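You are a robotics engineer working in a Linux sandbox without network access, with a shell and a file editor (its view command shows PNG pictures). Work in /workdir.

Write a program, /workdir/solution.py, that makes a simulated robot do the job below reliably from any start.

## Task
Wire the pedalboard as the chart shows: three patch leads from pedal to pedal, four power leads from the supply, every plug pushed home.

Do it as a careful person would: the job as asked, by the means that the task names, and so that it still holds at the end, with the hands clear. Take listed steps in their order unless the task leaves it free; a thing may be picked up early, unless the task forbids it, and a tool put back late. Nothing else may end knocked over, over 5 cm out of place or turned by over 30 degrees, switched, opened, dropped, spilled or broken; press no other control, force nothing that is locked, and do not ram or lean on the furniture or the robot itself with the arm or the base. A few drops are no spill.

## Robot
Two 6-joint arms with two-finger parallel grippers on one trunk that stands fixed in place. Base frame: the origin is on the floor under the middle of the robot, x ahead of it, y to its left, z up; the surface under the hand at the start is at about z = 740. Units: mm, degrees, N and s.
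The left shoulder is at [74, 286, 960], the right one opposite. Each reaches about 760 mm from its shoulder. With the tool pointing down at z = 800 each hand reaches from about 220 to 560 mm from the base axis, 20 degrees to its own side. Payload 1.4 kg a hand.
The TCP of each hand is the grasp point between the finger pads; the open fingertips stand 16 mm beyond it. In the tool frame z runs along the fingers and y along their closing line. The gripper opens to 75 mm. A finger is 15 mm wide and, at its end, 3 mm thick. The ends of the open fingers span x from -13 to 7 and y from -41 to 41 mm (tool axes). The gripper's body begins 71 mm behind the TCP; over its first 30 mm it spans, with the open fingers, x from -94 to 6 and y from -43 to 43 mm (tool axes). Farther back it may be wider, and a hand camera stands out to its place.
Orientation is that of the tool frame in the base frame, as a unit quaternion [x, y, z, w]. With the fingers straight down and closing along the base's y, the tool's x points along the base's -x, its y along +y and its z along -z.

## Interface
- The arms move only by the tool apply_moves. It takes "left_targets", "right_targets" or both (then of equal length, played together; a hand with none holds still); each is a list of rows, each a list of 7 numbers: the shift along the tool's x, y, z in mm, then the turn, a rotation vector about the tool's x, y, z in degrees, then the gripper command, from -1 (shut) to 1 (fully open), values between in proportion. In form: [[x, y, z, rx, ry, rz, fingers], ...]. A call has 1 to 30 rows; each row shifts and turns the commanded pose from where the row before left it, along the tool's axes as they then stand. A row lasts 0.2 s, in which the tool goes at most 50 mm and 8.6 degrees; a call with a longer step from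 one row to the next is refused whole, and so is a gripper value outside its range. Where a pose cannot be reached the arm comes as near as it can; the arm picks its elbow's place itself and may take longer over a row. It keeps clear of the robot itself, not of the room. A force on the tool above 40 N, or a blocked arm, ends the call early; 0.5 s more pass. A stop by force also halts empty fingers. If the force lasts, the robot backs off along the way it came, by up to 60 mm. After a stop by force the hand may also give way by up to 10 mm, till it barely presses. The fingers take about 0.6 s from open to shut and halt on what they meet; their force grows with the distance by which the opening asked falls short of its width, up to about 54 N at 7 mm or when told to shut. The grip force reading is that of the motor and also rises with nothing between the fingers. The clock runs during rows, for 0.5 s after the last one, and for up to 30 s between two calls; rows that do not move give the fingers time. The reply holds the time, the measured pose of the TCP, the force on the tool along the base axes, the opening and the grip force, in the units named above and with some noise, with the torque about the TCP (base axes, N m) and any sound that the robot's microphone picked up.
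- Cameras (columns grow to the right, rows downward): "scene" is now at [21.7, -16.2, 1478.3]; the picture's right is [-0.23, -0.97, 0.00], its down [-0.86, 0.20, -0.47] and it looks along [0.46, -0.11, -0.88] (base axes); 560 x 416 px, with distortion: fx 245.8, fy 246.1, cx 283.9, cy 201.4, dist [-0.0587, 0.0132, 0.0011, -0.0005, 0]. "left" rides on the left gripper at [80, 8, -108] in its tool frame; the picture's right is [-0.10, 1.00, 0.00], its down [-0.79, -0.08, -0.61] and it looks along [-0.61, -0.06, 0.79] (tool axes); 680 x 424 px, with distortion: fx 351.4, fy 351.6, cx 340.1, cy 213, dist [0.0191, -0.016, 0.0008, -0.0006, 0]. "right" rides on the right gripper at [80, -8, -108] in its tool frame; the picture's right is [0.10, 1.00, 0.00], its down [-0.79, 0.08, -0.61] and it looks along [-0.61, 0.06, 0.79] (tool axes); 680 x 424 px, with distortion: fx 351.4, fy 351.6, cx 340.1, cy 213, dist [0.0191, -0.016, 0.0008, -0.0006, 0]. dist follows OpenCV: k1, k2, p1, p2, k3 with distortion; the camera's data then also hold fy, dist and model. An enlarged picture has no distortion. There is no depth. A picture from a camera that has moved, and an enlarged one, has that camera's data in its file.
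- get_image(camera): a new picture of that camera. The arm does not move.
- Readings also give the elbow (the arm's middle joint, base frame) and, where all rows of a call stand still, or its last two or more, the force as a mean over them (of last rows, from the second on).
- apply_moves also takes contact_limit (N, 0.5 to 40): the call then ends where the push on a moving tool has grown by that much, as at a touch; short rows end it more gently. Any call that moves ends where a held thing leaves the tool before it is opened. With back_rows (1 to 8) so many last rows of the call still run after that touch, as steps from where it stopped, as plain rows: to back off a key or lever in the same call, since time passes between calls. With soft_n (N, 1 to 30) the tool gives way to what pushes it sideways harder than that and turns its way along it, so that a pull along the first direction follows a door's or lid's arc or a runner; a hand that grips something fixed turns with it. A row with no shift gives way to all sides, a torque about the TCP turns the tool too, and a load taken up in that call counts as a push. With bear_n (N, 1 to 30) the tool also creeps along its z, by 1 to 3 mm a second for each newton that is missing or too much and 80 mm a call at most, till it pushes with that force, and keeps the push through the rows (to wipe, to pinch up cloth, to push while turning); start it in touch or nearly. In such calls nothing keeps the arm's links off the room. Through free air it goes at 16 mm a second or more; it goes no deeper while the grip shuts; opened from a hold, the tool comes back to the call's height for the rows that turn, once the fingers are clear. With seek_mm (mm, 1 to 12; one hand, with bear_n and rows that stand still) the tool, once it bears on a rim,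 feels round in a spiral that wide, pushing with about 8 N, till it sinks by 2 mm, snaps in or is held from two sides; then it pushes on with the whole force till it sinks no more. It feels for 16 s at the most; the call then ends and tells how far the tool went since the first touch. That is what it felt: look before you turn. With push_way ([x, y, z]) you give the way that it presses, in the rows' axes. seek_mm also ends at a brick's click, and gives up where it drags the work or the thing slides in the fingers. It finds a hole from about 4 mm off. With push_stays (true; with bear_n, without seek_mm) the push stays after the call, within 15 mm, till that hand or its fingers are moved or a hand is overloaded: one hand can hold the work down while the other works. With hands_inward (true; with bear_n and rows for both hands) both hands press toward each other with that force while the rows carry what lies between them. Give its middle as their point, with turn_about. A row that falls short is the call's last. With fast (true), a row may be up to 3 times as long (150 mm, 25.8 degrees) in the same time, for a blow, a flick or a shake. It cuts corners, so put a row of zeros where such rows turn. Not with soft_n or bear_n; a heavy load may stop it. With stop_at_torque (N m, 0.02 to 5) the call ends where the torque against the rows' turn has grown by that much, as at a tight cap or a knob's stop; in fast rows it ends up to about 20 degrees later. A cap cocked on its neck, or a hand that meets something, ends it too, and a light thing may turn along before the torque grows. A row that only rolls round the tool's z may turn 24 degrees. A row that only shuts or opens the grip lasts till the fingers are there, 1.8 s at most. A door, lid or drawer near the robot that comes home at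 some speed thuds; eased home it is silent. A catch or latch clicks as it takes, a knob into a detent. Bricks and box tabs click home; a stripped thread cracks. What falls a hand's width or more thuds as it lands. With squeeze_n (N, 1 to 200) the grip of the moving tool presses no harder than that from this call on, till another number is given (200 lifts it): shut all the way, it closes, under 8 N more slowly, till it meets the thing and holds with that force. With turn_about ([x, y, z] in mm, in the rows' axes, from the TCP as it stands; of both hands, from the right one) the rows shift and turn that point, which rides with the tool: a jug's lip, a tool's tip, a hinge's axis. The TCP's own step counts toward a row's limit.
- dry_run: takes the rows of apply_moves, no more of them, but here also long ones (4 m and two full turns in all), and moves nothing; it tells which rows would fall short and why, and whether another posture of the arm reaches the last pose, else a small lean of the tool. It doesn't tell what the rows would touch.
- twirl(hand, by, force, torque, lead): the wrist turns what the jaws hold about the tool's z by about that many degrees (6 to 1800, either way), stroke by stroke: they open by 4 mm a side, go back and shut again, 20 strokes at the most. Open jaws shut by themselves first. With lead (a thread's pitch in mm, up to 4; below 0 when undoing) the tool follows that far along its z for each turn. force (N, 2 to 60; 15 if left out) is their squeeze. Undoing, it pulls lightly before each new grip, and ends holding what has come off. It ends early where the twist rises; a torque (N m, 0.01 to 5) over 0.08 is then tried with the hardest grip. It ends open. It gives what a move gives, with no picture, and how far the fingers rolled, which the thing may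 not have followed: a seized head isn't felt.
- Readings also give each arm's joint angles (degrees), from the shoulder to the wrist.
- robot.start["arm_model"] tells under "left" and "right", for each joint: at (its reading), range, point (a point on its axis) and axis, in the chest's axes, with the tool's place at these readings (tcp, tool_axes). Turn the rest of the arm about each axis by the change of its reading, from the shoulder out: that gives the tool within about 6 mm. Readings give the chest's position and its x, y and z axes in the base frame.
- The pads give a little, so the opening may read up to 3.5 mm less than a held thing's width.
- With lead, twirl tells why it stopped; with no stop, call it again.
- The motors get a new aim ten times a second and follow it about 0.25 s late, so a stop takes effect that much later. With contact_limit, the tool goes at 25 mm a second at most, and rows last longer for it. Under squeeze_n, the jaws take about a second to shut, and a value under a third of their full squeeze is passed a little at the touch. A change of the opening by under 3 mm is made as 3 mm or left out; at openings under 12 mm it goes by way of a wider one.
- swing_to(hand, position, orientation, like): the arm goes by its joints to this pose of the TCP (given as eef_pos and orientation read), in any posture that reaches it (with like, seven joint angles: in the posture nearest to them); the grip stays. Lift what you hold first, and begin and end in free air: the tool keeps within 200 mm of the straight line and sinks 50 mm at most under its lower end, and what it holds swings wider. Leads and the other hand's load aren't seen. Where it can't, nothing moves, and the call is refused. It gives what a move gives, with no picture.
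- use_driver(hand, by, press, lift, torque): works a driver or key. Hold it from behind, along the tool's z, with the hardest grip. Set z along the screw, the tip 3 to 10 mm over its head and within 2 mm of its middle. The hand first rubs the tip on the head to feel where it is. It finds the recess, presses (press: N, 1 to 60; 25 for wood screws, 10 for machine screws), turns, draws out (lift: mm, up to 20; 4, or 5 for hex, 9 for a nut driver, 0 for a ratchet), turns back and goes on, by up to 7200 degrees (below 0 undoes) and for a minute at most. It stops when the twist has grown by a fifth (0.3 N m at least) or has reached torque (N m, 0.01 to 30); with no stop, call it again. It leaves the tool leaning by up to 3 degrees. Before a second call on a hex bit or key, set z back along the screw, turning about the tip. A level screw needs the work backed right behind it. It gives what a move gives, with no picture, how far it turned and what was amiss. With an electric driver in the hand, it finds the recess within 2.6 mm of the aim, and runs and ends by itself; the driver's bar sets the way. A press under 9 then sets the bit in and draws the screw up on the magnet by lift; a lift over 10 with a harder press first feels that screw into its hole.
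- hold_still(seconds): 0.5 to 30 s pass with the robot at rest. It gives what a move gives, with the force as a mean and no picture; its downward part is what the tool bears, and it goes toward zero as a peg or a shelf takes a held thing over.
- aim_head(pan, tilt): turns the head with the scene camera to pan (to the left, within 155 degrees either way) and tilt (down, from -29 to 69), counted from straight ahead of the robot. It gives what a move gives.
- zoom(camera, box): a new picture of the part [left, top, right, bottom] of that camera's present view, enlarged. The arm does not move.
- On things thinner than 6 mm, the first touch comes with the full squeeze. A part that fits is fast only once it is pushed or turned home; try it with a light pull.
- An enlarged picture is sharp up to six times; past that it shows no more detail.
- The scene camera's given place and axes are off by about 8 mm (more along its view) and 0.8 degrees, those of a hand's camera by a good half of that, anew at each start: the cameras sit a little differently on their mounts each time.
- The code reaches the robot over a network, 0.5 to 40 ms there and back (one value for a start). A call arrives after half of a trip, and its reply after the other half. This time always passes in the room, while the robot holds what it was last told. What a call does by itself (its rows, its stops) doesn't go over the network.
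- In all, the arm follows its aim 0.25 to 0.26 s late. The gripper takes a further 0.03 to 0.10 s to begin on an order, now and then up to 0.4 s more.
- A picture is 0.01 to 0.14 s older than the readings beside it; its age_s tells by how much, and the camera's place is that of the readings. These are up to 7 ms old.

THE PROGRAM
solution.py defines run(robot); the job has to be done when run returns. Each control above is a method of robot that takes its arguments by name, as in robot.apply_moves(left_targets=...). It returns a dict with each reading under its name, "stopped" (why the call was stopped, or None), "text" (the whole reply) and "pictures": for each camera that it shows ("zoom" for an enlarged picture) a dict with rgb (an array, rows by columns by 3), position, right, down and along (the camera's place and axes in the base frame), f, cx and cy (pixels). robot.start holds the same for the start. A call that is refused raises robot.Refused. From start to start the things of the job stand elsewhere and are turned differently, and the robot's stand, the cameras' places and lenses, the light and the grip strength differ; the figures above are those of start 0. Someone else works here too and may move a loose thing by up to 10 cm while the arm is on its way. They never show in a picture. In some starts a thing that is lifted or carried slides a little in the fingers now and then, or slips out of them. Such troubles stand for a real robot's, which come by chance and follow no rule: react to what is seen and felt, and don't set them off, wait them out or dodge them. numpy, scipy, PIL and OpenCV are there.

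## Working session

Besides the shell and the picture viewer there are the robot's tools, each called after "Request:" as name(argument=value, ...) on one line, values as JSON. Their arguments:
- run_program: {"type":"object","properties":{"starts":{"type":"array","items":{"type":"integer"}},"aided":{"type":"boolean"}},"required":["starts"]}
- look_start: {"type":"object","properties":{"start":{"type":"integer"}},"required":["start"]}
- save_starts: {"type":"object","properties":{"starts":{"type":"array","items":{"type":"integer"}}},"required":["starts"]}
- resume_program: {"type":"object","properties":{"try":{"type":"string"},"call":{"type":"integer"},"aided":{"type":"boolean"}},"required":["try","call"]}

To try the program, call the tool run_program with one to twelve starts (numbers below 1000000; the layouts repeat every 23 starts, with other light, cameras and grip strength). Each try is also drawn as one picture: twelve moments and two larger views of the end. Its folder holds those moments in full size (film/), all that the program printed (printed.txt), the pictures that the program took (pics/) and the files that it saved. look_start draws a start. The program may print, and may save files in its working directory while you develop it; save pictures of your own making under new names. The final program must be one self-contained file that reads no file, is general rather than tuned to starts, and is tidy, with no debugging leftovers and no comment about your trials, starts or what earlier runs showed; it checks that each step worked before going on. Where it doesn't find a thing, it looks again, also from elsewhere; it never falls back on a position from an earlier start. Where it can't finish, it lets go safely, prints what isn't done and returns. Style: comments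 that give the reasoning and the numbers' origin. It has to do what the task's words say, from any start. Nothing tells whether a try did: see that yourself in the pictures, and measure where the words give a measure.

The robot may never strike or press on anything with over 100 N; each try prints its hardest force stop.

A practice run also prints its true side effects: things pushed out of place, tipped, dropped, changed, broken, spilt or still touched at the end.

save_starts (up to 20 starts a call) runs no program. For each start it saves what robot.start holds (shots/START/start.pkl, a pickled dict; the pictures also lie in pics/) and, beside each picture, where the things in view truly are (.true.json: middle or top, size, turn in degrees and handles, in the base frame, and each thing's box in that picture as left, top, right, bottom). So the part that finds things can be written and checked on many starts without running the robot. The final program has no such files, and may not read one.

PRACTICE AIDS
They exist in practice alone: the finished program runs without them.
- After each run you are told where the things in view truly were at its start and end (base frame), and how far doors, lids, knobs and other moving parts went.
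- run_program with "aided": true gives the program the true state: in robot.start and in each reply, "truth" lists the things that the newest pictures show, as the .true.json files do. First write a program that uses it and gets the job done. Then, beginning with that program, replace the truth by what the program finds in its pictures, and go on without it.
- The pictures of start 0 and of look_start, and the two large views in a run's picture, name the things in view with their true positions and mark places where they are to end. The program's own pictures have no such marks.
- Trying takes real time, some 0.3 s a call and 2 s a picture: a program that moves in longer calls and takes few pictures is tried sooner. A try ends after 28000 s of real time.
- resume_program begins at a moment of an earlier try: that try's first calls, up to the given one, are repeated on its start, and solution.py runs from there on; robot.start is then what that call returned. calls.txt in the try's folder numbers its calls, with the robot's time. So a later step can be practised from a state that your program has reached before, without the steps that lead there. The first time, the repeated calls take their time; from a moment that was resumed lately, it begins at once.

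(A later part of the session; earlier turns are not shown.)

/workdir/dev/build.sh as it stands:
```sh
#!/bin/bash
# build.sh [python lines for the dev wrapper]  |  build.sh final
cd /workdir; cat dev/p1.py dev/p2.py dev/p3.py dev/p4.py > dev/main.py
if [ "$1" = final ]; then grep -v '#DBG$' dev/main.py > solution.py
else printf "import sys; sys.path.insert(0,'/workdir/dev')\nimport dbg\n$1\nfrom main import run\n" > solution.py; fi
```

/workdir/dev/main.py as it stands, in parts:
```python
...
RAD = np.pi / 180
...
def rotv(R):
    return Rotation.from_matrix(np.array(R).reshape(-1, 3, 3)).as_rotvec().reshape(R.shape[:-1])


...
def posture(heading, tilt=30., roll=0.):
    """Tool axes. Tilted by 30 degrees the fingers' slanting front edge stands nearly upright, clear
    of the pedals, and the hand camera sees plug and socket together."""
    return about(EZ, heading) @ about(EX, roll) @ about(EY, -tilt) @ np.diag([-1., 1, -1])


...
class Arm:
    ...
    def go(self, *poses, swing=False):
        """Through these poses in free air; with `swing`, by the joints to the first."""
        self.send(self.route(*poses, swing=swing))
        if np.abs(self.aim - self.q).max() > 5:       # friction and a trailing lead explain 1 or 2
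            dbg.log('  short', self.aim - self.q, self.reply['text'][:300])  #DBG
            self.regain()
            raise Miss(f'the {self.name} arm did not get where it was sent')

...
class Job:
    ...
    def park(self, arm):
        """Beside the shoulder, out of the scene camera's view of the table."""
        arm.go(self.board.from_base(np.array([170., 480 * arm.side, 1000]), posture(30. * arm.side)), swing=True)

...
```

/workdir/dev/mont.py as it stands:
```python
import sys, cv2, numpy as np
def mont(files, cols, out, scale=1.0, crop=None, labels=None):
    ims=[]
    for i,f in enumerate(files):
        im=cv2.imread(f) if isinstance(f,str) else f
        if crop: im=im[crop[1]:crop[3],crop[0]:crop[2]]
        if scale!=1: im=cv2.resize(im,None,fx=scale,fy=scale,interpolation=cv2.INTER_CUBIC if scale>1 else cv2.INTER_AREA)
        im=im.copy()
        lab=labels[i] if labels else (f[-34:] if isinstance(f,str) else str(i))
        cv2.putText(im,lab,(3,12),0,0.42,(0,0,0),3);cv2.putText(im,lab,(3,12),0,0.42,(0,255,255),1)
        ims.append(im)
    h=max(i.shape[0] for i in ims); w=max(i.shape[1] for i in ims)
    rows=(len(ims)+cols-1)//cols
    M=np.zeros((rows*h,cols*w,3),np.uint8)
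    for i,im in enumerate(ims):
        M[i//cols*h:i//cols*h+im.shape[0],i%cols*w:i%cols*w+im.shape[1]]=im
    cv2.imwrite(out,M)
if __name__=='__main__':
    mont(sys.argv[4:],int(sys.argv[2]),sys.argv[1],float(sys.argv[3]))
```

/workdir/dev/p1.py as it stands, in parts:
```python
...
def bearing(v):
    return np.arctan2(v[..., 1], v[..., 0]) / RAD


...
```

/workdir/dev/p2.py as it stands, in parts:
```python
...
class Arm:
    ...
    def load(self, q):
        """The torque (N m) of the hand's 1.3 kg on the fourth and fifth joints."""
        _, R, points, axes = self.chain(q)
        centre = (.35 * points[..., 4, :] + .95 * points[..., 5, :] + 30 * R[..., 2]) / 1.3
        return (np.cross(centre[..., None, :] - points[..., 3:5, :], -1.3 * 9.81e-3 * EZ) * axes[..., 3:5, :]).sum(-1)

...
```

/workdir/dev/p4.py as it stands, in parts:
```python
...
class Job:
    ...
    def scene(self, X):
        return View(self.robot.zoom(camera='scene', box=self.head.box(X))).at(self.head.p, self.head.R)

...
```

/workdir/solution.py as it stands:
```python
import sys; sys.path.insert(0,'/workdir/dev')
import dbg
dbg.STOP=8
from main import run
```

```bash
cd /workdir; cat runs/031_start1/log.txt; cat runs/031_start1/printed.txt; ls runs/031_start1 | head -50
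```

```text
board 0.90 53
  look left 33 [2.4 -12.4 5.2] [0.6 1.1 3.1] res [0.1 -0.0 0.0] 2
  look left 25 [-0.6 0.6 -1.1] [-0.2 0.2 -0.1] res [-0.1 0.0 -0.2] 1
  look left 27 [-0.6 2.3 -0.4] [0.1 -0.1 -0.1] res [-0.2 0.3 -0.4] 5
  look left 8 [1.4 -0.2 -0.1] [0.4 -0.1 0.2] res [-0.3 -0.6 0.6] 8
  look left 21 [1.5 -0.9 -0.4] [-0.1 -0.2 -0.1] res [0.2 -0.2 -0.3] 6
  tips left [3.1 -2.4 2.1 -3.4] [0.5 -0.1 -0.2 -0.1] [-2.9 -1.0 -2.2 0.1 -0.2 -0.0] [-3.7 -2.2 -2.9 0.1 -0.2 -0.4]
  look right 32 [-5.3 -3.3 -3.2] [-0.8 -0.1 -2.8] res [-0.0 -0.0 -0.0] 1
  look right 24 [0.7 -2.2 -0.1] [0.5 0.6 0.1] res [0.1 -0.0 0.2] 2
  look right 28 [1.1 -1.2 0.8] [-0.0 0.1 -0.0] res [0.3 -0.2 0.5] 4
  look right 10 [0.9 -0.3 0.2] [-0.2 -0.1 -0.1] res [0.1 0.1 0.5] 3
  look right 19 [1.3 0.3 -0.7] [-0.2 -0.3 0.0] res [0.4 0.2 -0.3] 4
  tips right [4.5 2.6 2.9 3.1] [0.7 -0.3 0.1 0.2] [0.0 0.1 2.1 -0.2 -0.4 0.1] [0.3 -1.3 3.6 -0.3 -0.5 -0.1]
== round 1 call 27 t 51.70 real 47.84
slid ([0.2 0.0 0.0] -0.02)
 lead orange None 2 (([-151.0 327.0] 81 1.16) ([-175.0 143.0] -98 1.13))
 lead orange None 2 (([-198.0 -173.0] -102 1.18) ([-156.0 7.0] 76 1.16))
 lead blue None 2 (([-236.0 153.0] 84 1.18) ([-272.0 -185.0] -96 1.16))
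 lead white None 2 (([-76.0 121.0] -103 1.19) ([-24.0 333.0] 76 1.17))
 lead white None 3 (([-135.0 -61.0] 90 1.20) ([-134.0 -279.0] -90 1.19))
 lead black None 3 (([-53.0 53.0] 82 1.10) ([-91.0 -249.0] -96 1.02))
 lead black None 5 (([-110.0 17.0] -95 1.04) ([-71.0 319.0] 81 0.94))
   <d001>
 step 1.59 orange [-151.2 327.0] 81.30 left (0.00 0.00 0.00) DRIVE OUT (0 [-171.8 178.7 0.0] -94.84)
    or 2.70 orange [-197.7 -173.2] -102.20 left (0.00 0.00 0.00) DRIVE OUT (0 [-146.7 95.3 0.0] 237.08)
    or 6.46 blue [-271.9 -185.2] -96.18 left (0.00 0.00 0.00) DELAY IN (1 [-232.9 100.1 0.0] 109.11)
  no marks left 0
  near (([0.1 7.6] 1.46 1.16))
   <d002>
   <d003>
  hover [1.5 1.2 1.1] [-2.1 0.1 1.1] z 0.15 [-0.1 0.8 1.3] 2.07
     settle [-1.0 1.9 -7.8] [0.2 0.0 0.0]
     settle [0.1 0.2 0.6] [0.0 0.1 0.1]
     settle [0.1 0.2 -13.4] [0.0 0.1 0.1]
     settle [0.1 -0.6 -0.4] [-0.2 0.2 -0.1]
  down [-0.6 -0.2 -0.4] (-0.50 -2.10 6.10)
  grip 12.20 [1.1 1.6 0.4]
   <d004>
  hold [1.3 -0.1 -0.7] [-0.8 -0.9 -0.0] 2.14 at [9.2 -0.1 -11.8] 11.80
  look left 19 [-0.2 -0.1 0.0] [-0.3 0.0 -0.1] res [-0.2 -0.0 -0.1] 6
  target [0.2 0.5 0.0]
   <d005>
  hold [-2.2 -0.0 0.2] [0.6 0.5 -0.0] 2.26 at [7.0 -0.1 -11.6] 11.80
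     settle [4.8 1.3 -2.0] [-0.1 -0.0 0.2]
     settle [-1.9 -0.8 0.6] [0.1 -0.2 -0.0]
     settle [-2.2 -0.4 0.8] [0.1 0.2 -0.2]
     step -4 [-3.1 -0.4 -0.1]
     step -2.50 [-1.8 0.1 0.0]
     step -1 [-0.5 -0.8 -0.4]
  mark 48
    F 1.50 [3.1 0.4 -0.1] [0.1 0.2 0.2] (-2.40 0.80 -0.70)
    F 1.50 [7.4 0.9 -0.5] [0.1 -0.0 0.4] (-1.70 0.40 -1.50)
    F 1.50 [11.1 1.3 -0.8] [0.1 0.2 0.2] (-3.20 0.30 -0.30)
    F 1.50 [11.7 1.3 -0.8] [0.1 0.7 0.0] (-4.00 0.40 0.90)
    F 4.50 [12.4 1.3 -0.4] [0.2 0.6 -0.1] (-2.50 -1.60 -0.40)
    F 7.50 [18.3 1.2 -0.2] [-0.5 -0.1 0.2] (-5.80 0.00 -0.50)
    F 7.50 [19.7 1.2 -0.8] [0.1 0.6 0.0] (-5.20 0.10 -0.20)
    F 10.50 [19.7 1.2 -0.7] [0.2 0.8 0.0] (-3.60 0.30 -1.60)
    F 13.50 [21.3 2.2 -0.7] [0.4 0.5 0.4] (-4.60 0.80 1.20)
    F 16.00 [22.0 1.7 -1.1] [0.3 0.4 0.2] (-8.70 -0.10 4.50)
MISS out of the right arm's reach
== round 2 call 61 t 99.90 real 122.53
slid ([0.2 -0.0 0.0] -0.03)
  look left 20 [-0.2 -0.2 -0.1] [-0.1 0.1 0.1] res [-0.2 -0.1 -0.1] 3
  target [0.3 0.2 0.3]
   <d006>
  seat DRIVE OUT [-9.8 0.2 0.3] [-9.4 0.2 -0.0] [0.1 0.6 0.3] 2.47
     settle [-2.0 -0.0 -7.8] [0.1 -0.0 0.1]
     settle [0.3 -0.7 0.6] [0.1 0.0 0.1]
     settle [0.3 -0.7 -13.4] [0.1 0.0 0.1]
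     settle [0.9 -0.2 0.5] [-0.3 -0.0 -0.2]
  down [0.9 -0.2 0.5] (0.00 0.40 0.70)
  grip 11.80 [-0.6 0.1 -0.6]
    F 1.50 [20.6 1.0 0.1] [0.5 0.5 0.2] (-4.60 0.50 0.90)
    F 4.50 [20.5 1.3 0.2] [0.6 0.6 0.3] (-6.20 0.70 1.60)
    F 7.50 [20.8 1.4 0.2] [0.7 0.6 0.2] (-5.40 -0.40 3.30)
    F 10.50 [21.0 1.5 0.1] [0.5 0.5 0.1] (-1.70 0.10 0.60)
    F 13.50 [23.0 1.7 -0.0] [0.7 0.2 0.2] (-3.50 0.10 3.60)
    F 16.00 [28.1 2.0 0.8] [0.5 -0.5 0.1] (-6.10 0.10 1.90)
    F 16.00 [34.4 1.8 1.3] [1.2 -0.7 -0.1] (-1.50 0.50 2.10)
    F 16.00 [40.8 3.2 1.3] [1.2 -0.5 -0.4] (-7.60 0.50 -0.50)
    F 1.50 [41.1 2.1 1.4] [1.1 -0.3 -0.6] (-1.30 0.90 -1.00)
  pushed DRIVE OUT False 16.00 40.83
== round 3 call 82 t 132.30 real 166.69
slid ([7.7 2.5 0.0] -1.58)
  look left 20 [0.0 -0.5 0.2] [-0.1 -0.0 -0.0] res [-0.0 -0.4 0.2] 3
  target [0.0 0.5 -0.2]
   <d007>
  seat DRIVE OUT [-4.3 0.3 1.6] [-2.5 0.2 0.0] [0.5 1.4 0.5] 2.45
     settle [-0.0 -1.5 -7.9] [0.3 0.2 -0.0]
     settle [1.3 -1.1 0.9] [-0.1 -0.1 -0.0]
     settle [1.3 -1.1 -13.1] [-0.1 -0.1 -0.0]
     settle [2.8 -0.4 1.2] [-0.2 -0.5 0.0]
  down [1.3 -0.1 2.7] (-1.90 1.00 0.60)
  grip 12.20 [-0.6 0.2 -2.6]
    F 1.50 [27.2 0.6 -0.5] [0.3 0.7 0.1] (-5.00 0.50 2.90)
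    F 4.50 [27.6 1.1 -0.6] [0.4 1.0 0.1] (-10.90 0.50 6.20)
    F 7.50 [27.5 1.3 -0.8] [0.6 1.2 0.1] (-10.60 1.30 2.80)
    F 10.50 [27.8 1.2 -0.8] [0.6 1.2 0.1] (-3.70 0.50 2.50)
  ! (heard: snap)
    F 13.00 [30.0 0.6 -0.2] [0.3 0.6 0.1] (-3.70 0.00 3.10)
    F 7.80 [29.8 1.5 -1.2] [0.6 1.3 0.1] (-9.00 1.20 3.60)
    F 1.50 [29.8 1.0 -1.2] [0.4 1.0 0.1] (-1.90 0.20 4.00)
  pushed DRIVE OUT True 13.00 29.83
== round 4 call 102 t 159.70 real 197.77
slid ([1.0 0.2 0.0] -0.20)
 lead orange None 2 (([-201.0 -182.0] -101 1.18) ([-165.0 -1.0] 78 1.17))
 lead orange DRIVE OUT 3 (([-186.0 166.0] -153 1.13))
 lead blue None 2 (([-249.0 142.0] 85 1.18) ([-274.0 -197.0] -94 1.16))
 lead white None 3 (([-134.0 -286.0] -88 1.19) ([-142.0 -68.0] 91 1.19))
 lead white None 5 (([-89.0 116.0] -101 1.18) ([-43.0 330.0] 77 1.18))
 lead black None 5 (([-92.0 -255.0] -96 1.01) ([-64.0 49.0] 84 0.96))
 lead black None 8 (([-120.0 10.0] -97 1.00) ([-90.0 314.0] 85 0.93))
   <d008>
 step 5.31 orange [-186.0 166.5] -153.23 left (180.00 0.00 0.00) None ([-171.7 121.0 -23.8] 55.00)
    or 5.31 orange [-186.0 166.5] -153.23 right (180.00 0.00 0.00) None ([-171.7 121.0 -23.8] 55.00)
  look left 11 [0.3 0.5 0.1] [0.2 -0.1 0.0] res [0.1 0.3 0.1] 3
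  near (([1.0 0.1] -2.83 1.03))
   <d009>
   <d010>
  hover [1.5 0.5 3.2] [-1.6 0.1 3.2] z 2.15 [4.4 7.5 0.3] 2.02
     settle [1.0 -0.7 -38.2] [-0.0 0.1 0.4]
     settle [1.0 -0.7 -38.1] [-0.0 0.1 0.4]
     settle [1.0 -0.7 -38.1] [-0.0 0.1 0.4]
     settle [1.1 -0.8 -52.1] [-0.0 0.0 0.4]
     settle [1.1 -0.8 -52.1] [-0.0 0.0 0.4]
  down [-0.6 1.2 -52.1] (0.40 0.00 0.20)
MISS a finger came down on something
  short [-0.3 -9.7 57.9 -47.2 0.1 2.1] t: 175.5
left_eef_pos: [351.9, 91.7, 1034.9]
left_orientation: [-0.217, 0.94, 0.054, 0.259]
left_force: [-1.0, 2.0, -1.9]
left_ft_torque: [-0.01, 0.01, -0.02]
left_gripper_width: 22.0
left_gripper_force: 0.0
left_joint angles: [42.4, 11.8, 0.0, 79.6, 75.7, 118.0, 65.2]
left_elbow: [115.1, 250.0, 121
END calls 116 t 176.20 real 211.56 cpu 12.02
orange plug: out of the right arm's reach
orange plug: a finger came down on something
Stopped: the left arm did not get where it was sent
Not done: PHASE IN, PHASE OUT, DELAY IN, DELAY OUT, REVERB IN, DRIVE 9V, supply 1, PHASE 9V, supply 2, supply 3, DELAY 9V, supply 4, REVERB 9V
calls 116 real 212
calls.txt
ck027.pkl
ck061.pkl
ck082.pkl
ck102.pkl
d001_survey.pkl
d002_hover.pkl
d003_fit.pkl
d004_fit.pkl
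d005_fit.pkl
d006_fit.pkl
d007_fit.pkl
d008_survey.pkl
d009_hover.pkl
d010_fit.pkl
film
film.png
log.txt
mk048.pkl
pics
plan01.png
plan04.png
printed.txt
solution.py
```

```bash
cd /workdir; tail -18 runs/031_start1/calls.txt | cut -c1-600
```

```text
99 153.5 s apply_moves
100 154.9 s apply_moves
101 156.2 s apply_moves
102 159.7 s apply_moves
103 159.7 s zoom
104 159.8 s zoom
105 166.7 s apply_moves
106 166.7 s get_image
107 166.8 s zoom
108 167.8 s apply_moves
109 168.5 s apply_moves
110 169.2 s apply_moves
111 170.0 s apply_moves
112 170.7 s apply_moves
113 171.4 s apply_moves
114 172.5 s apply_moves
115 175.5 s apply_moves
116 176.2 s swing_to
```

View /workdir/runs/031_start1/film.png

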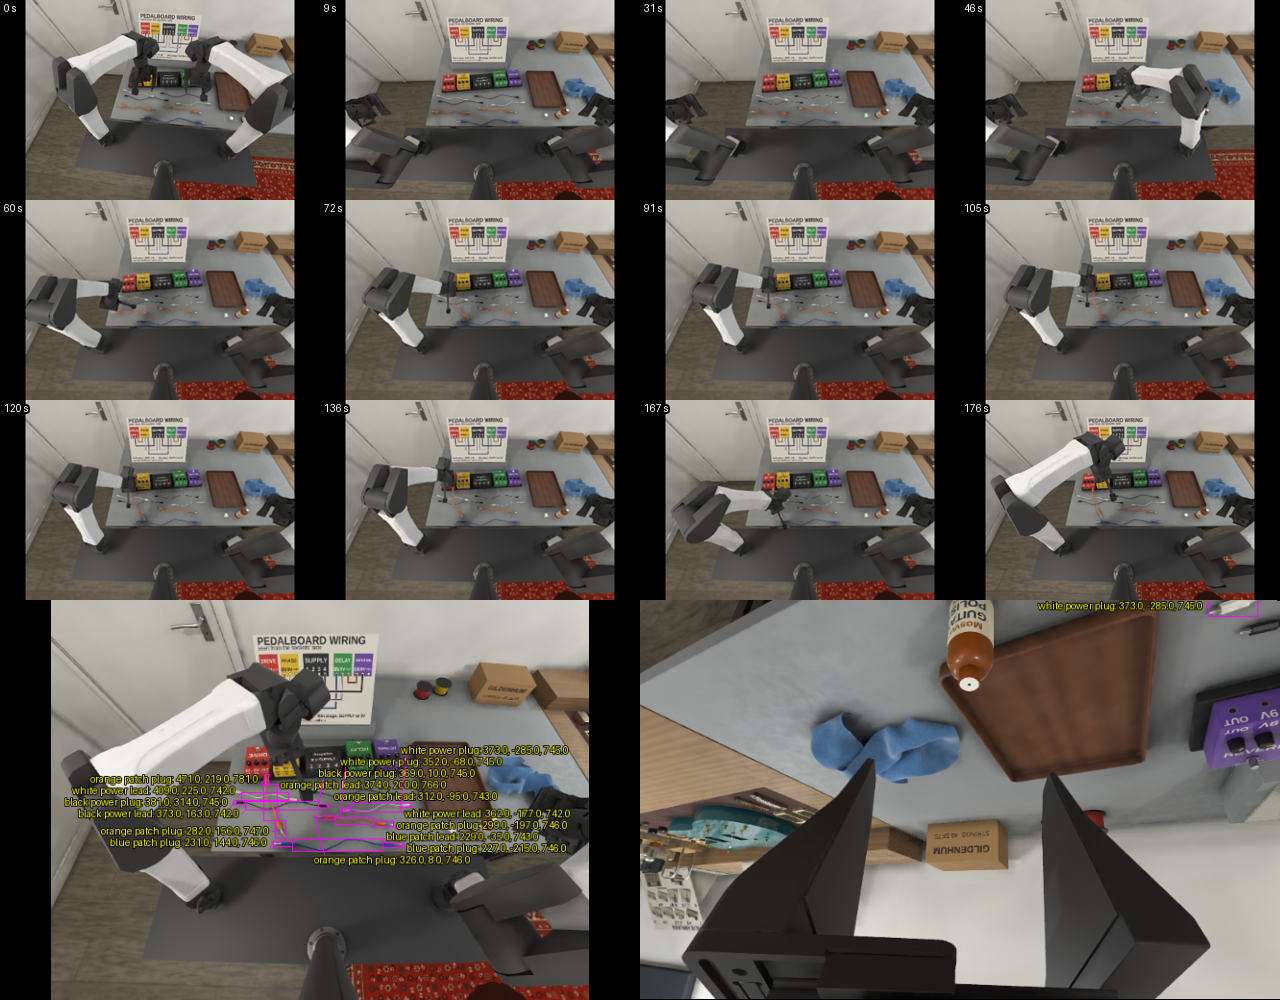

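```bash
cd /workdir; cat > dev/x4.py <<'E'
import numpy as np
def run(robot):
    c,s=np.cos(np.radians(30)),np.sin(np.radians(30))
    from scipy.spatial.transform import Rotation as Ro
    R=Ro.from_quat(robot.start['left_orientation']).as_matrix() if 'left_orientation' in robot.start else None
    r=robot.hold_still(seconds=.5); print(r['text'])
    R=Ro.from_quat(r['left_orientation']).as_matrix()
    d=np.array([0,0,-10.])@R
    rows=[[*map(float,d),0,0,0,-.4]]*4
    r=robot.dry_run(left_targets=rows); print({k:v for k,v in r.items() if k!='pictures'})
    r=robot.apply_moves(left_targets=rows); print(r['text'], r['stopped'], list(r.keys()))
E
printf "import sys; sys.path.insert(0,'/workdir/dev')\nfrom x4 import run\n" > solution.py
```

```text
(no output)
```

Request:
resume_program(try="031_start1", call=107)

```text
start 1: the program ran to its end; ended at 169 s after 3 calls; force stops 0; side effects: none; picture: runs/032_start1/film.png
truly, at the start (base frame, mm): orange patch lead middle [296.0, 222.0, 743.0]; orange patch plug middle [300.0, 325.0, 746.0], turned -161.0 degrees; orange patch plug middle [292.0, 119.0, 746.0], turned -161.0 degrees; orange patch lead middle [312.0, -95.0, 743.0]; orange patch plug middle [326.0, 8.0, 746.0], turned -167.0 degrees; orange patch plug middle [299.0, -197.0, 746.0], turned -167.0 degrees; blue patch lead middle [229.0, -35.0, 743.0]; blue patch plug middle [231.0, 144.0, 746.0], turned -163.0 degrees; blue patch plug middle [227.0, -215.0, 746.0], turned -162.0 degrees; black power lead middle [373.0, 163.0, 742.0]; black power plug middle [381.0, 314.0, 745.0], turned -173.0 degrees; black power plug middle [369.0, 10.0, 745.0], turned -172.0 degrees; white power lead middle [362.0, -177.0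, 742.0]; white power plug middle [352.0, -68.0, 745.0], turned -161.0 degrees; white power plug middle [373.0, -285.0, 745.0], turned -163.0 degrees; white power lead middle [409.0, 225.0, 742.0]
truly, at the end (base frame, mm): orange patch lead middle [374.0, 200.0, 766.0]; orange patch plug middle [471.0, 219.0, 781.0], turned 142.0 degrees; orange patch plug middle [282.0, 156.0, 747.0], turned -178.0 degrees; orange patch lead middle [312.0, -95.0, 743.0]; orange patch plug middle [326.0, 8.0, 746.0], turned -167.0 degrees; orange patch plug middle [299.0, -197.0, 746.0], turned -167.0 degrees; blue patch lead middle [229.0, -35.0, 743.0]; blue patch plug middle [231.0, 144.0, 746.0], turned -163.0 degrees; blue patch plug middle [227.0, -215.0, 746.0], turned -162.0 degrees; black power lead middle [373.0, 163.0, 742.0]; black power plug middle [381.0, 314.0, 745.0], turned -173.0 degrees; black power plug middle [369.0, 10.0, 745.0], turned -172.0 degrees; white power lead middle [362.0, -177.0, 742.0]; white power plug middle [352.0, -68.0, 745.0], turned -161.0 degrees; white power plug middle [373.0, -285.0, 745.0], turned -163.0 degrees; white power lead middle [409.0, 225.0, 742.0]
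6, 118.2, 67.5]
left_elbow: [96.1, 267.0, 1222.1]
right_eef_pos: [174.1, -474.1, 1000.5]
right_orientation: [0.222, 0.937, -0.078, 0.26]
right_force: [-0.1, -0.1, 0.4]
right_mean force: [0.02, 0.05, -0.11]
right_ft_torque: [-0.03, -0.02, 0.0]
right_gripper_width: 74.9
right_gripper_force: 0.0
right_joint angles: [-63.8, -31.4, 0.0, 124.6, 59.8, 73.1, -33.1]
right_elbow: [8.0, -194.0, 1184.9]
chest position: [0.2, -0.1, 960.0]
chest axes: [[1.0, 0.0, 0.0], [0.0, 1.0, 0.0], [0.0, 0.0, 1.0]]
head pan, tilt: [0.0, 62.1]
{'stopped': None, 'text': "left hand would fall short: row 1, 2, 3, 4 (row 1: the arm would meet the robot's body; short by 10.0 mm and 0.0 degrees; no clear posture reaches the last pose from here; it does with the tool turned by [-7.0, 13.0, 0.0] degrees about the base axes)", 'left hand would fall short': "row 1, 2, 3, 4 (row 1: the arm would meet the robot's body; short by 10.0 mm and 0.0 degrees; no clear posture reaches the last pose from here; it does with the tool turned by [-7.0, 13.0, 0.0] degrees about the base axes)"}
t: 169.3
left_eef_pos: [286.6, 152.1, 810.9]
left_orientation: [-0.236, 0.936, 0.057, 0.256]
left_force: [-0.1, -0.3, 0.6]
left_ft_torque: [0.01, 0.04, -0.02]
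left_gripper_width: 22.0
left_gripper_force: 0.1
left_joint angles: [42.2, 6.6, 0.0, 140.5, 20.8, 118.2, 67.5]
left_elbow: [97.1, 266.1, 1222.0]
left hand out of reach, approached as far as the arm can: row 1 (row 1: the arm would meet the robot's body; short by 8.0 mm and 0.0 degrees)
right_eef_pos: [174.1, -474.1, 1000.5]
right_orientation: [0.222, 0.937, -0.078, 0.26]
right_force: [0.8, -0.2, 0.5]
right_ft_torque: [0.01, 0.05, 0.0]
right_gripper_width: 74.9
right_gripper_force: 0.1
right_joint angles: [-63.8, -31.4, 0.0, 124.6, 59.8, 73.1, -33.1]
right_elbow: [8.0, -194.0, 1184.9]
left joints allow a turn about the tool's z of: [0.0, -50.0]
chest position: [0.2, -0.1, 960.0]
chest axes: [[1.0, 0.0, 0.0], [0.0, 1.0, 0.0], [0.0, 0.0, 1.0]]
head pan, tilt: [0.0, 62.1] None ['stopped', 'text', 't', 'left_eef_pos', 'left_orientation', 'left_force', 'left_ft_torque', 'left_gripper_width', 'left_gripper_force', 'left_joint angles', 'left_elbow', 'left hand out of reach, approached as far as the arm can', 'right_eef_pos', 'right_orientation', 'right_force', 'right_ft_torque', 'right_gripper_width', 'right_gripper_force', 'right_joint angles', 'right_elbow', "left joints allow a turn about the tool's z of", 'chest position', 'chest axes', 'head pan, tilt', 'pictures']
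```

```bash
cd /workdir; cat > dev/x4.py <<'E'
import numpy as np, pickle, re
from scipy.spatial.transform import Rotation as Ro
from main import posture, rotv, RAD
def run(robot):
    out=[]
    p0=np.array(robot.start['left_eef_pos']); R0=Ro.from_quat(robot.start['left_orientation']).as_matrix()
    for tilt,zs in ((30,(757,790,830,870)),(0,(757,830))):
      for z in zs:
        for y in (-150,0,130,286,420):
            for h in (-110,-85,-60,-30,0,30,60,85,110):
                R=posture(float(h),float(tilt)); p=np.array([420.,y,z])
                rows=[[*(p-p0)@R0,*rotv(R0.T@R)/RAD,1]]+[[*np.array([-10.,0,0])@R,0,0,0,1]]*29
                try: t=robot.dry_run(left_targets=np.array(rows).tolist())['text']
                except robot.Refused as e: t='REF '+str(e)
                out.append((tilt,z,y,h,t))
    pickle.dump((out,robot.start['arm_model'],robot.start['chest position']),open('dry.pkl','wb'))
    print(out[3],out[20])
E
dev/build.sh; printf "import sys; sys.path.insert(0,'/workdir/dev')\nfrom x4 import run\n" > solution.py
```

```text
(no output)
```

Request:
run_program(starts=[1])

```text
start 1: the program ran to its end; ended at 3 s after 270 calls; force stops 0; side effects: none; picture: runs/033_start1/film.png
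truly, at the start (base frame, mm): orange patch lead middle [296.0, 222.0, 743.0]; orange patch plug middle [300.0, 325.0, 746.0], turned -161.0 degrees; orange patch plug middle [292.0, 119.0, 746.0], turned -161.0 degrees; orange patch lead middle [312.0, -95.0, 743.0]; orange patch plug middle [326.0, 8.0, 746.0], turned -167.0 degrees; orange patch plug middle [299.0, -197.0, 746.0], turned -167.0 degrees; blue patch lead middle [229.0, -35.0, 743.0]; blue patch plug middle [231.0, 144.0, 746.0], turned -163.0 degrees; blue patch plug middle [227.0, -215.0, 746.0], turned -162.0 degrees; black power lead middle [373.0, 163.0, 742.0]; black power plug middle [381.0, 314.0, 745.0], turned -173.0 degrees; black power plug middle [369.0, 10.0, 745.0], turned -172.0 degrees; white power lead middle [362.0, -177.0, 742.0]; white power plug middle [352.0, -68.0, 745.0], turned -161.0 degrees; white power plug middle [373.0, -285.0, 745.0], turned -163.0 degrees; white power lead middle [409.0, 225.0, 742.0]
truly, at the end (base frame, mm): orange patch lead middle [296.0, 222.0, 743.0]; orange patch plug middle [300.0, 325.0, 746.0], turned -161.0 degrees; orange patch plug middle [292.0, 119.0, 746.0], turned -161.0 degrees; orange patch lead middle [312.0, -95.0, 743.0]; orange patch plug middle [326.0, 8.0, 746.0], turned -167.0 degrees; orange patch plug middle [299.0, -197.0, 746.0], turned -167.0 degrees; blue patch lead middle [229.0, -35.0, 743.0]; blue patch plug middle [231.0, 144.0, 746.0], turned -163.0 degrees; blue patch plug middle [227.0, -215.0, 746.0], turned -162.0 degrees; black power lead middle [373.0, 163.0, 742.0]; black power plug middle [381.0, 314.0, 745.0], turned -173.0 degrees; black power plug middle [369.0, 10.0, 745.0], turned -172.0 degrees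; white power lead middle [362.0, -177.0, 742.0]; white power plug middle [352.0, -68.0, 745.0], turned -161.0 degrees; white power plug middle [373.0, -285.0, 745.0], turned -163.0 degrees; white power lead middle [409.0, 225.0, 742.0]
(30, 757, -150, -30, 'left hand would fall short: row 1, 2, 3, 4, 5, 6, 7, 8, 9, 10, 11, 12, 13, 14, 15, 16, 17, 18, 19, 20, 21, 22, 23, 24, 25, 26, 27, 28, 29, 30 (row 1: the arm would meet the other arm; short by 211.0 mm and 24.0 degrees; no clear posture reaches the last pose from here)') (30, 757, 130, -60, "left hand would fall short: row 20, 21, 22, 23, 24, 25, 26, 27, 28, 29, 30 (row 20: the arm would meet the robot's body; short by 10.0 mm and 0.0 degrees; no clear posture reaches the last pose from here)")
```

```bash
cd /workdir; cat > dev/x4.py <<'E'
import numpy as np, pickle, re
from scipy.spatial.transform import Rotation as Ro
from main import *
def run(robot):
    out=[]
    job=Job(robot); job.park(job.arms[1]); a=job.arms[0]
    a.go((np.array([420.,200,870]),posture(0.)),swing=True)
    p0,R0=a.commanded
    for tilt,zs in ((30,(757,790,830,870)),(10,(757,830))):
      for z in zs:
        for y in (-150,0,130,286,420):
            for h in (-110,-85,-60,-30,0,30,60,85,110):
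                R=posture(float(h),float(tilt)); p=np.array([420.,y,z])
                rows=[[*(p-p0)@R0,*rotv(R0.T@R)/RAD,1]]+[[*np.array([-10.,0,0])@R,0,0,0,1]]*29
                try: t=robot.dry_run(left_targets=np.array(rows).tolist())['text']
                except robot.Refused as e: t='REF '+str(e)
                out.append((tilt,z,y,h,t))
    pickle.dump((out,robot.start['arm_model'],robot.start['chest position']),open('dry.pkl','wb'))
E
```

```text
(no output)
```

Request:
run_program(starts=[1])

```text
start 1: the program ran to its end; ended at 10 s after 272 calls; force stops 0; side effects: none; picture: runs/034_start1/film.png
truly, at the start (base frame, mm): orange patch lead middle [296.0, 222.0, 743.0]; orange patch plug middle [300.0, 325.0, 746.0], turned -161.0 degrees; orange patch plug middle [292.0, 119.0, 746.0], turned -161.0 degrees; orange patch lead middle [312.0, -95.0, 743.0]; orange patch plug middle [326.0, 8.0, 746.0], turned -167.0 degrees; orange patch plug middle [299.0, -197.0, 746.0], turned -167.0 degrees; blue patch lead middle [229.0, -35.0, 743.0]; blue patch plug middle [231.0, 144.0, 746.0], turned -163.0 degrees; blue patch plug middle [227.0, -215.0, 746.0], turned -162.0 degrees; black power lead middle [373.0, 163.0, 742.0]; black power plug middle [381.0, 314.0, 745.0], turned -173.0 degrees; black power plug middle [369.0, 10.0, 745.0], turned -172.0 degrees; white power lead middle [362.0, -177.0, 742.0]; white power plug middle [352.0, -68.0, 745.0], turned -161.0 degrees; white power plug middle [373.0, -285.0, 745.0], turned -163.0 degrees; white power lead middle [409.0, 225.0, 742.0]
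truly, at the end (base frame, mm): orange patch lead middle [296.0, 222.0, 743.0]; orange patch plug middle [300.0, 325.0, 746.0], turned -161.0 degrees; orange patch plug middle [292.0, 119.0, 746.0], turned -161.0 degrees; orange patch lead middle [312.0, -95.0, 743.0]; orange patch plug middle [326.0, 8.0, 746.0], turned -167.0 degrees; orange patch plug middle [299.0, -197.0, 746.0], turned -167.0 degrees; blue patch lead middle [229.0, -35.0, 743.0]; blue patch plug middle [231.0, 144.0, 746.0], turned -163.0 degrees; blue patch plug middle [227.0, -215.0, 746.0], turned -162.0 degrees; black power lead middle [373.0, 163.0, 742.0]; black power plug middle [381.0, 314.0, 745.0], turned -173.0 degrees; black power plug middle [369.0, 10.0, 745.0], turned -172.0 degrees; white power lead middle [362.0, -177.0, 742.0]; white power plug middle [352.0, -68.0, 745.0], turned -161.0 degrees; white power plug middle [373.0, -285.0, 745.0], turned -163.0 degrees; white power lead middle [409.0, 225.0, 742.0]
```

```bash
cd /workdir; cat > dev/t11.py <<'E'
import pickle,re,collections
out,model,chest=pickle.load(open('/workdir/runs/034_start1/dry.pkl','rb'))
print(model['left'],chest)
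why=collections.Counter()
last=None
for tilt,z,y,h,t in out:
    if last!=(tilt,z,y): print(); print('%2d %d %4d:'%(tilt,z,y),end=' '); last=(tilt,z,y)
    m=re.search(r'\(row (\d+): ([^;]*);',t)
    if not m: print('     -  ',end=''); why[t[:60]]+=1; continue
    why[m[2]]+=1
    print('%6d%s '%(420-10*(int(m[1])-1),'B' if 'body' in m[2] else 'o' if 'other' in m[2] else 'i' if 'itself' in m[2] else '?'),end='')
print(); print(why)
E
python3 dev/t11.py
```

```text
{'at': [30.54, 14.84, 0.0, 87.4, 77.5, 89.5, 30.46], 'range': [[-148.0, 173.0], [-88.0, 118.0], [0.0, 0.0], [2.0, 175.0], [-88.0, 88.0], [2.0, 178.0], [-118.0, 118.0]], 'point': [[60.0, 300.0, -40.9], [77.2, 289.8, 0.0], [77.2, 289.8, 0.0], [135.5, 255.4, 255.2], [352.6, 127.3, 261.9], [386.9, 107.1, 188.1], [352.9, 126.8, 152.6]], 'axis': [[0.0, 0.0, -1.0], [0.5082, 0.8612, 0.0], [0.0, 0.0, 0.0], [0.5082, 0.8612, 0.0], [0.5082, 0.8612, 0.0], [0.8612, -0.5082, 0.0045], [0.0005, 0.0097, 1.0]], 'slides': [False, False, False, False, False, False, False], 'tcp': [308.8, 125.6, 21.6], 'tool_axes': [[-1.0, 0.0015, 0.0005], [0.0015, 1.0, -0.0097], [-0.0005, -0.0097, -1.0]]} [0.2, -0.1, 960.0]

30 757 -150:    230B    220B    230B    280B    310B    420?    420?    420?    420? 
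30 757    0:    230B    220B    230B    290B    310B    300B    310?    420?    420? 
30 757  130:    230B    220B    230B    290B    310B    290B    250B    410?    420? 
30 757  286:    320?    220B    230B    290B    310B    290B    250B    220B    420? 
30 757  420:    420?    340?    230B    220B    310B    300B    250B    220B    230B 
30 790 -150:    420?    220B    230B    280B    310B    420?    420?    420?    420? 
30 790    0:    220B    220B    230B    290B    310B    300B    310?    420?    420? 
30 790  130:    220B    220B    230B    290B    310B    290B    250B    410?    420? 
30 790  286:    320?    220B    230B    290B    310B    290B    250B    220B    420? 
30 790  420:    420?    340?    230B    220B    310B    300B    250B    220B    220B 
30 830 -150:    420?    210B    220B    200B    180B    420?    420?    420?    420? 
30 830    0:    210B    210B    210B    200B    180B    200B    310?    420?    420? 
30 830  130:    210B    210B    210B    200B    180B    200B    220?    410?    420? 
30 830  286:    320?    210B    210B    220B    250B    220B    210B    210B    420? 
30 830  420:    420?    340?    210B    200B    180B    220B    210B    210B    210B 
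30 870 -150:    420?    200B    190B    180B    420?    420?    420?    420?    420? 
30 870    0:    200B    200B    190B    180B    160B    180B    310?    420?    420? 
30 870  130:    200B    200B    190B    180B    160B    180B    220?    410?    420? 
30 870  286:    320?    200B    190B    200B    260B    180B    190B    200B    420? 
30 870  420:    420?    340?    190B    180B    160B    220B    210B    200B    200B 
10 757 -150:    420?    420?    420?    420?    420?    420?    420?    420?    420? 
10 757    0:    240B    220B    220B    260B    270B    260B    230?    420?    420? 
10 757  130:    240B    220B    220B    260B    270B    260B    230B    290?    420? 
10 757  286:    240B    220B    220B    260B    270B    260B    230B    220B    240B 
10 757  420:    420?    220B    220B    200B    270B    260B    230B    220B    230B 
10 830 -150:    420?    420?    420?    420?    420?    420?    420?    420?    420? 
10 830    0:    210B    210B    210B    190B    170B    190B    230?    420?    420? 
10 830  130:    210B    210B    210B    190B    170B    190B    210B    290?    420? 
10 830  286:    210B    210B    210B    190B    230B    190B    210B    210B    210B 
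10 830  420:    420?    210?    210B    190B    170B    150B    200B    210B    210B 
Counter({"the arm would meet the robot's body": 181, 'joint 6 at its end (1 is at the shoulder)': 54, "the arm can't take that pose from this posture": 20, 'joint 4 at its end (1 is at the shoulder)': 12, 'joint 4, 6 at its end (1 is at the shoulder)': 3})
```

```bash
cd /workdir; cat > dev/t12.py <<'E'
from off import *
for n in range(23):
    try: b=pickle.load(open(glob.glob(f'/workdir/runs/02[01]_start{n}/scene.pkl')[0],'rb'))[0]
    except Exception as e: print(n,e); continue
    o,A=b
    print(n,o.round(),round(bearing(A[:,0]),1),[int((o+A@[0,y,0])[0]) for y in (243,212,168,106,45,-45,-106,-168,-212,-243)])
E
cd dev; python3 t12.py
```

```text
0 [ 503. -102.  781.] 3.0 [489, 491, 493, 497, 500, 504, 508, 511, 513, 515]
1 [478.  -4. 781.] 5.2 [456, 458, 462, 468, 474, 482, 487, 493, 497, 500]
2 [390. -62. 781.] -1.3 [396, 395, 394, 392, 391, 389, 387, 386, 385, 384]
3 [479.  29. 781.] -5.3 [501, 498, 494, 488, 483, 474, 469, 463, 459, 456]
4 [508.  -0. 781.] 2.9 [495, 497, 499, 502, 505, 510, 513, 516, 518, 520]
5 [523.  23. 781.] -4.2 [540, 537, 534, 530, 525, 519, 514, 510, 507, 504]
6 [501.   9. 781.] 6.5 [473, 477, 482, 489, 495, 506, 513, 520, 525, 528]
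7 [508. 113. 781.] -4.4 [526, 524, 520, 516, 511, 504, 500, 495, 492, 489]
8 [556.  87. 781.] -0.7 [558, 558, 558, 557, 556, 555, 554, 553, 553, 553]
9 [520. 107. 781.] -0.3 [521, 520, 520, 520, 520, 519, 519, 519, 519, 518]
10 [489. -23. 781.] -5.0 [509, 507, 503, 497, 492, 484, 479, 474, 470, 467]
11 [536. -66. 781.] 10.0 [494, 499, 507, 518, 528, 544, 554, 565, 572, 578]
12 [430. 153. 781.] -3.1 [443, 441, 439, 435, 432, 427, 424, 420, 418, 416]
13 [478. 116. 781.] -0.1 [478, 478, 478, 478, 477, 477, 477, 477, 477, 477]
14 [535.  92. 781.] -5.3 [557, 554, 550, 544, 539, 530, 525, 519, 515, 512]
15 [536.  24. 781.] 7.3 [504, 508, 514, 522, 529, 541, 549, 556, 562, 566]
16 [432. -11. 781.] 5.3 [409, 412, 416, 421, 427, 436, 441, 447, 451, 454]
17 [547.  42. 781.] -1.7 [554, 553, 552, 550, 548, 546, 544, 542, 541, 540]
18 [515. -22. 781.] 2.3 [505, 506, 508, 511, 513, 517, 519, 522, 523, 525]
19 [475.  39. 781.] -3.5 [489, 487, 484, 481, 477, 471, 468, 464, 461, 459]
20 [514.  14. 781.] -0.6 [516, 515, 515, 514, 514, 513, 512, 511, 511, 510]
21 [554.  -7. 781.] -0.7 [557, 557, 556, 555, 554, 553, 552, 552, 551, 551]
22 [476.  54. 781.] -5.7 [500, 497, 493, 486, 480, 471, 465, 459, 455, 452]
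```

```bash
cd /workdir; cat > dev/x4.py <<'E'
import numpy as np, pickle, re
from scipy.spatial.transform import Rotation as Ro
from main import *
def run(robot):
    out=[]
    job=Job(robot); job.park(job.arms[1]); a=job.arms[0]
    a.go((np.array([420.,200,870]),posture(0.)),swing=True)
    p0,R0=a.commanded
    for tilt in (30,20,8):
      for z in (755,785,800,810,820,835,860):
            for h,y in ((-170,-100),(-140,-50),(-110,50),(-85,100),(-60,100),(-45,100),(-30,100),(-15,100),(0,130),(15,130),(30,130),(45,150),(60,170),(85,300)):
                R=posture(float(h),float(tilt)); p=np.array([335.,y,z])
                rows=[[*(p-p0)@R0,*rotv(R0.T@R)/RAD,-.3]]+[[*np.array([-5.,0,0])@R,0,0,0,-.3]]*29
                try: t=robot.dry_run(left_targets=np.array(rows).tolist())['text']
                except robot.Refused as e: t='REF '+str(e)
                out.append((tilt,z,y,h,t))
    pickle.dump((out,robot.start['arm_model'],robot.start['chest position']),open('dry.pkl','wb'))
E
cat > dev/t11.py <<'E'
import pickle,re,collections
out,model,chest=pickle.load(open('/workdir/runs/035_start2/dry.pkl','rb'))
why=collections.Counter()
last=None
for tilt,z,y,h,t in out:
    if last!=(tilt,z): print(); print('%2d %d:'%(tilt,z),end=' '); last=(tilt,z)
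    m=re.search(r'\(row (\d+): ([^;]*); short by ([\d.]+)',t)
    if not m: print('    - ',end=''); why[t[:60]]+=1; continue
    why[m[2]]+=1
    print('%4d%s '%(335-5*(int(m[1])-1),'B' if 'body' in m[2] else 'o' if 'other' in m[2] else 'i' if 'itself' in m[2] else '?'),end='')
print(); print(why)
E
```

```text
(no output)
```

Request:
run_program(starts=[2])

```text
start 2: the program ran to its end; ended at 7 s after 296 calls; force stops 0; side effects: none; picture: runs/035_start2/film.png
truly, at the start (base frame, mm): orange patch lead middle [235.0, 128.0, 743.0]; orange patch plug middle [204.0, 226.0, 746.0], turned -142.0 degrees; orange patch plug middle [266.0, 30.0, 746.0], turned -142.0 degrees; orange patch lead middle [234.0, -231.0, 747.0]; orange patch plug middle [257.0, -131.0, 746.0], turned 168.0 degrees; orange patch plug middle [218.0, -333.0, 747.0], turned -14.0 degrees; blue patch lead middle [237.0, -167.0, 743.0]; blue patch plug middle [217.0, 12.0, 746.0], turned -156.0 degrees; blue patch plug middle [256.0, -346.0, 746.0], turned -158.0 degrees; black power lead middle [347.0, -5.0, 742.0]; black power plug middle [327.0, 146.0, 745.0], turned -163.0 degrees; black power plug middle [366.0, -156.0, 745.0], turned -165.0 degrees; white power lead middle [330.0, -181.0, 742.0]; white power plug middle [328.0, -72.0, 745.0], turned -166.0 degrees; white power plug middle [333.0, -290.0, 745.0], turned -167.0 degrees; white power lead middle [371.0, 137.0, 742.0]
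truly, at the end (base frame, mm): orange patch lead middle [235.0, 128.0, 743.0]; orange patch plug middle [204.0, 226.0, 746.0], turned -142.0 degrees; orange patch plug middle [266.0, 30.0, 746.0], turned -142.0 degrees; orange patch lead middle [234.0, -231.0, 747.0]; orange patch plug middle [257.0, -131.0, 746.0], turned 168.0 degrees; orange patch plug middle [218.0, -333.0, 747.0], turned -14.0 degrees; blue patch lead middle [237.0, -167.0, 743.0]; blue patch plug middle [217.0, 12.0, 746.0], turned -156.0 degrees; blue patch plug middle [256.0, -346.0, 746.0], turned -158.0 degrees; black power lead middle [347.0, -5.0, 742.0]; black power plug middle [327.0, 146.0, 745.0], turned -163.0 degrees; black power plug middle [366.0, -156.0, 745.0], turned -165.0 degrees; white power lead middle [330.0, -181.0, 742.0]; white power plug middle [328.0, -72.0, 745.0], turned -166.0 degrees; white power plug middle [333.0, -290.0, 745.0], turned -167.0 degrees; white power lead middle [371.0, 137.0, 742.0]
```

```bash
cd /workdir; python3 dev/t11.py
```

```text
30 755:  335?  240B  235B  225B  235B  265B  290B  305B  310B  305B  295B  280B  250B  225B 
30 785:  335?  225B  225B  225B  235B  265B  290B  305B  310B  305B  295B  280B  250B  225B 
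30 800:  335?  215B  220B  225B  235B  265B  290B  305B  310B  305B  295B  275B  250B  225B 
30 810:  335?  210B  215B  225B  230B  250B  275B  290B  290B  290B  275B  255B  230B  225B 
30 820:  335?  205B  215B  220B  225B  220B  215B  205B     -  205B  215B  220B  225B  220B 
30 835:  335?  200B  210B  215B  215B  210B  205B  190B     -  190B  205B  210B  215B  215B 
30 860:  335?  195B  205B  200B  200B  195B     -     -     -     -     -  195B  200B  200B 
20 755:  235B  250B  240B  225B  225B  255B  280B  290B  295B  295B  285B  270B  245B  225B 
20 785:  225B  240B  235B  225B  225B  245B  265B  280B  285B  280B  270B  255B  235B  225B 
20 800:  210B  225B  225B  225B  225B  220B  215B  200B     -  200B  215B  220B  225B  225B 
20 810:  205B  220B  220B  225B  220B  220B  210B  195B     -  195B  210B  215B  220B  225B 
20 820:  200B  215B  215B  220B  215B  210B  205B  190B     -  190B  205B  210B  215B  220B 
20 835:  190B  205B  210B  210B  210B  205B  200B     -     -     -  195B  205B  210B  210B 
20 860:     -  195B  200B  200B  195B  190B     -     -     -     -     -  190B  195B  200B 
 8 755:  255B  265B  245B  225B  220B  235B  255B  270B  270B  270B  265B  250B  230B  225B 
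 8 785:  255B  265B  245B  225B  220B  215B  205B  190B     -  190B  205B  210B  220B  225B 
 8 800:  240B  250B  240B  225B  220B  210B  205B  190B     -  190B  200B  210B  220B  220B 
 8 810:  220B  235B  230B  220B  215B  210B  200B     -     -     -  200B  210B  215B  220B 
 8 820:  210B  225B  220B  215B  215B  205B  195B     -     -     -  195B  205B  215B  215B 
 8 835:  200B  215B  215B  210B  205B  200B  190B     -     -     -  190B  200B  205B  210B 
 8 860:     -  195B  205B  200B  200B  190B     -     -     -     -     -  190B  200B  200B 
Counter({"the arm would meet the robot's body": 251, 'every row is in reach': 36, 'joint 6 at its end (1 is at the shoulder)': 3, 'joint 4, 6 at its end (1 is at the shoulder)': 3, 'joint 4 at its end (1 is at the shoulder)': 1})
```

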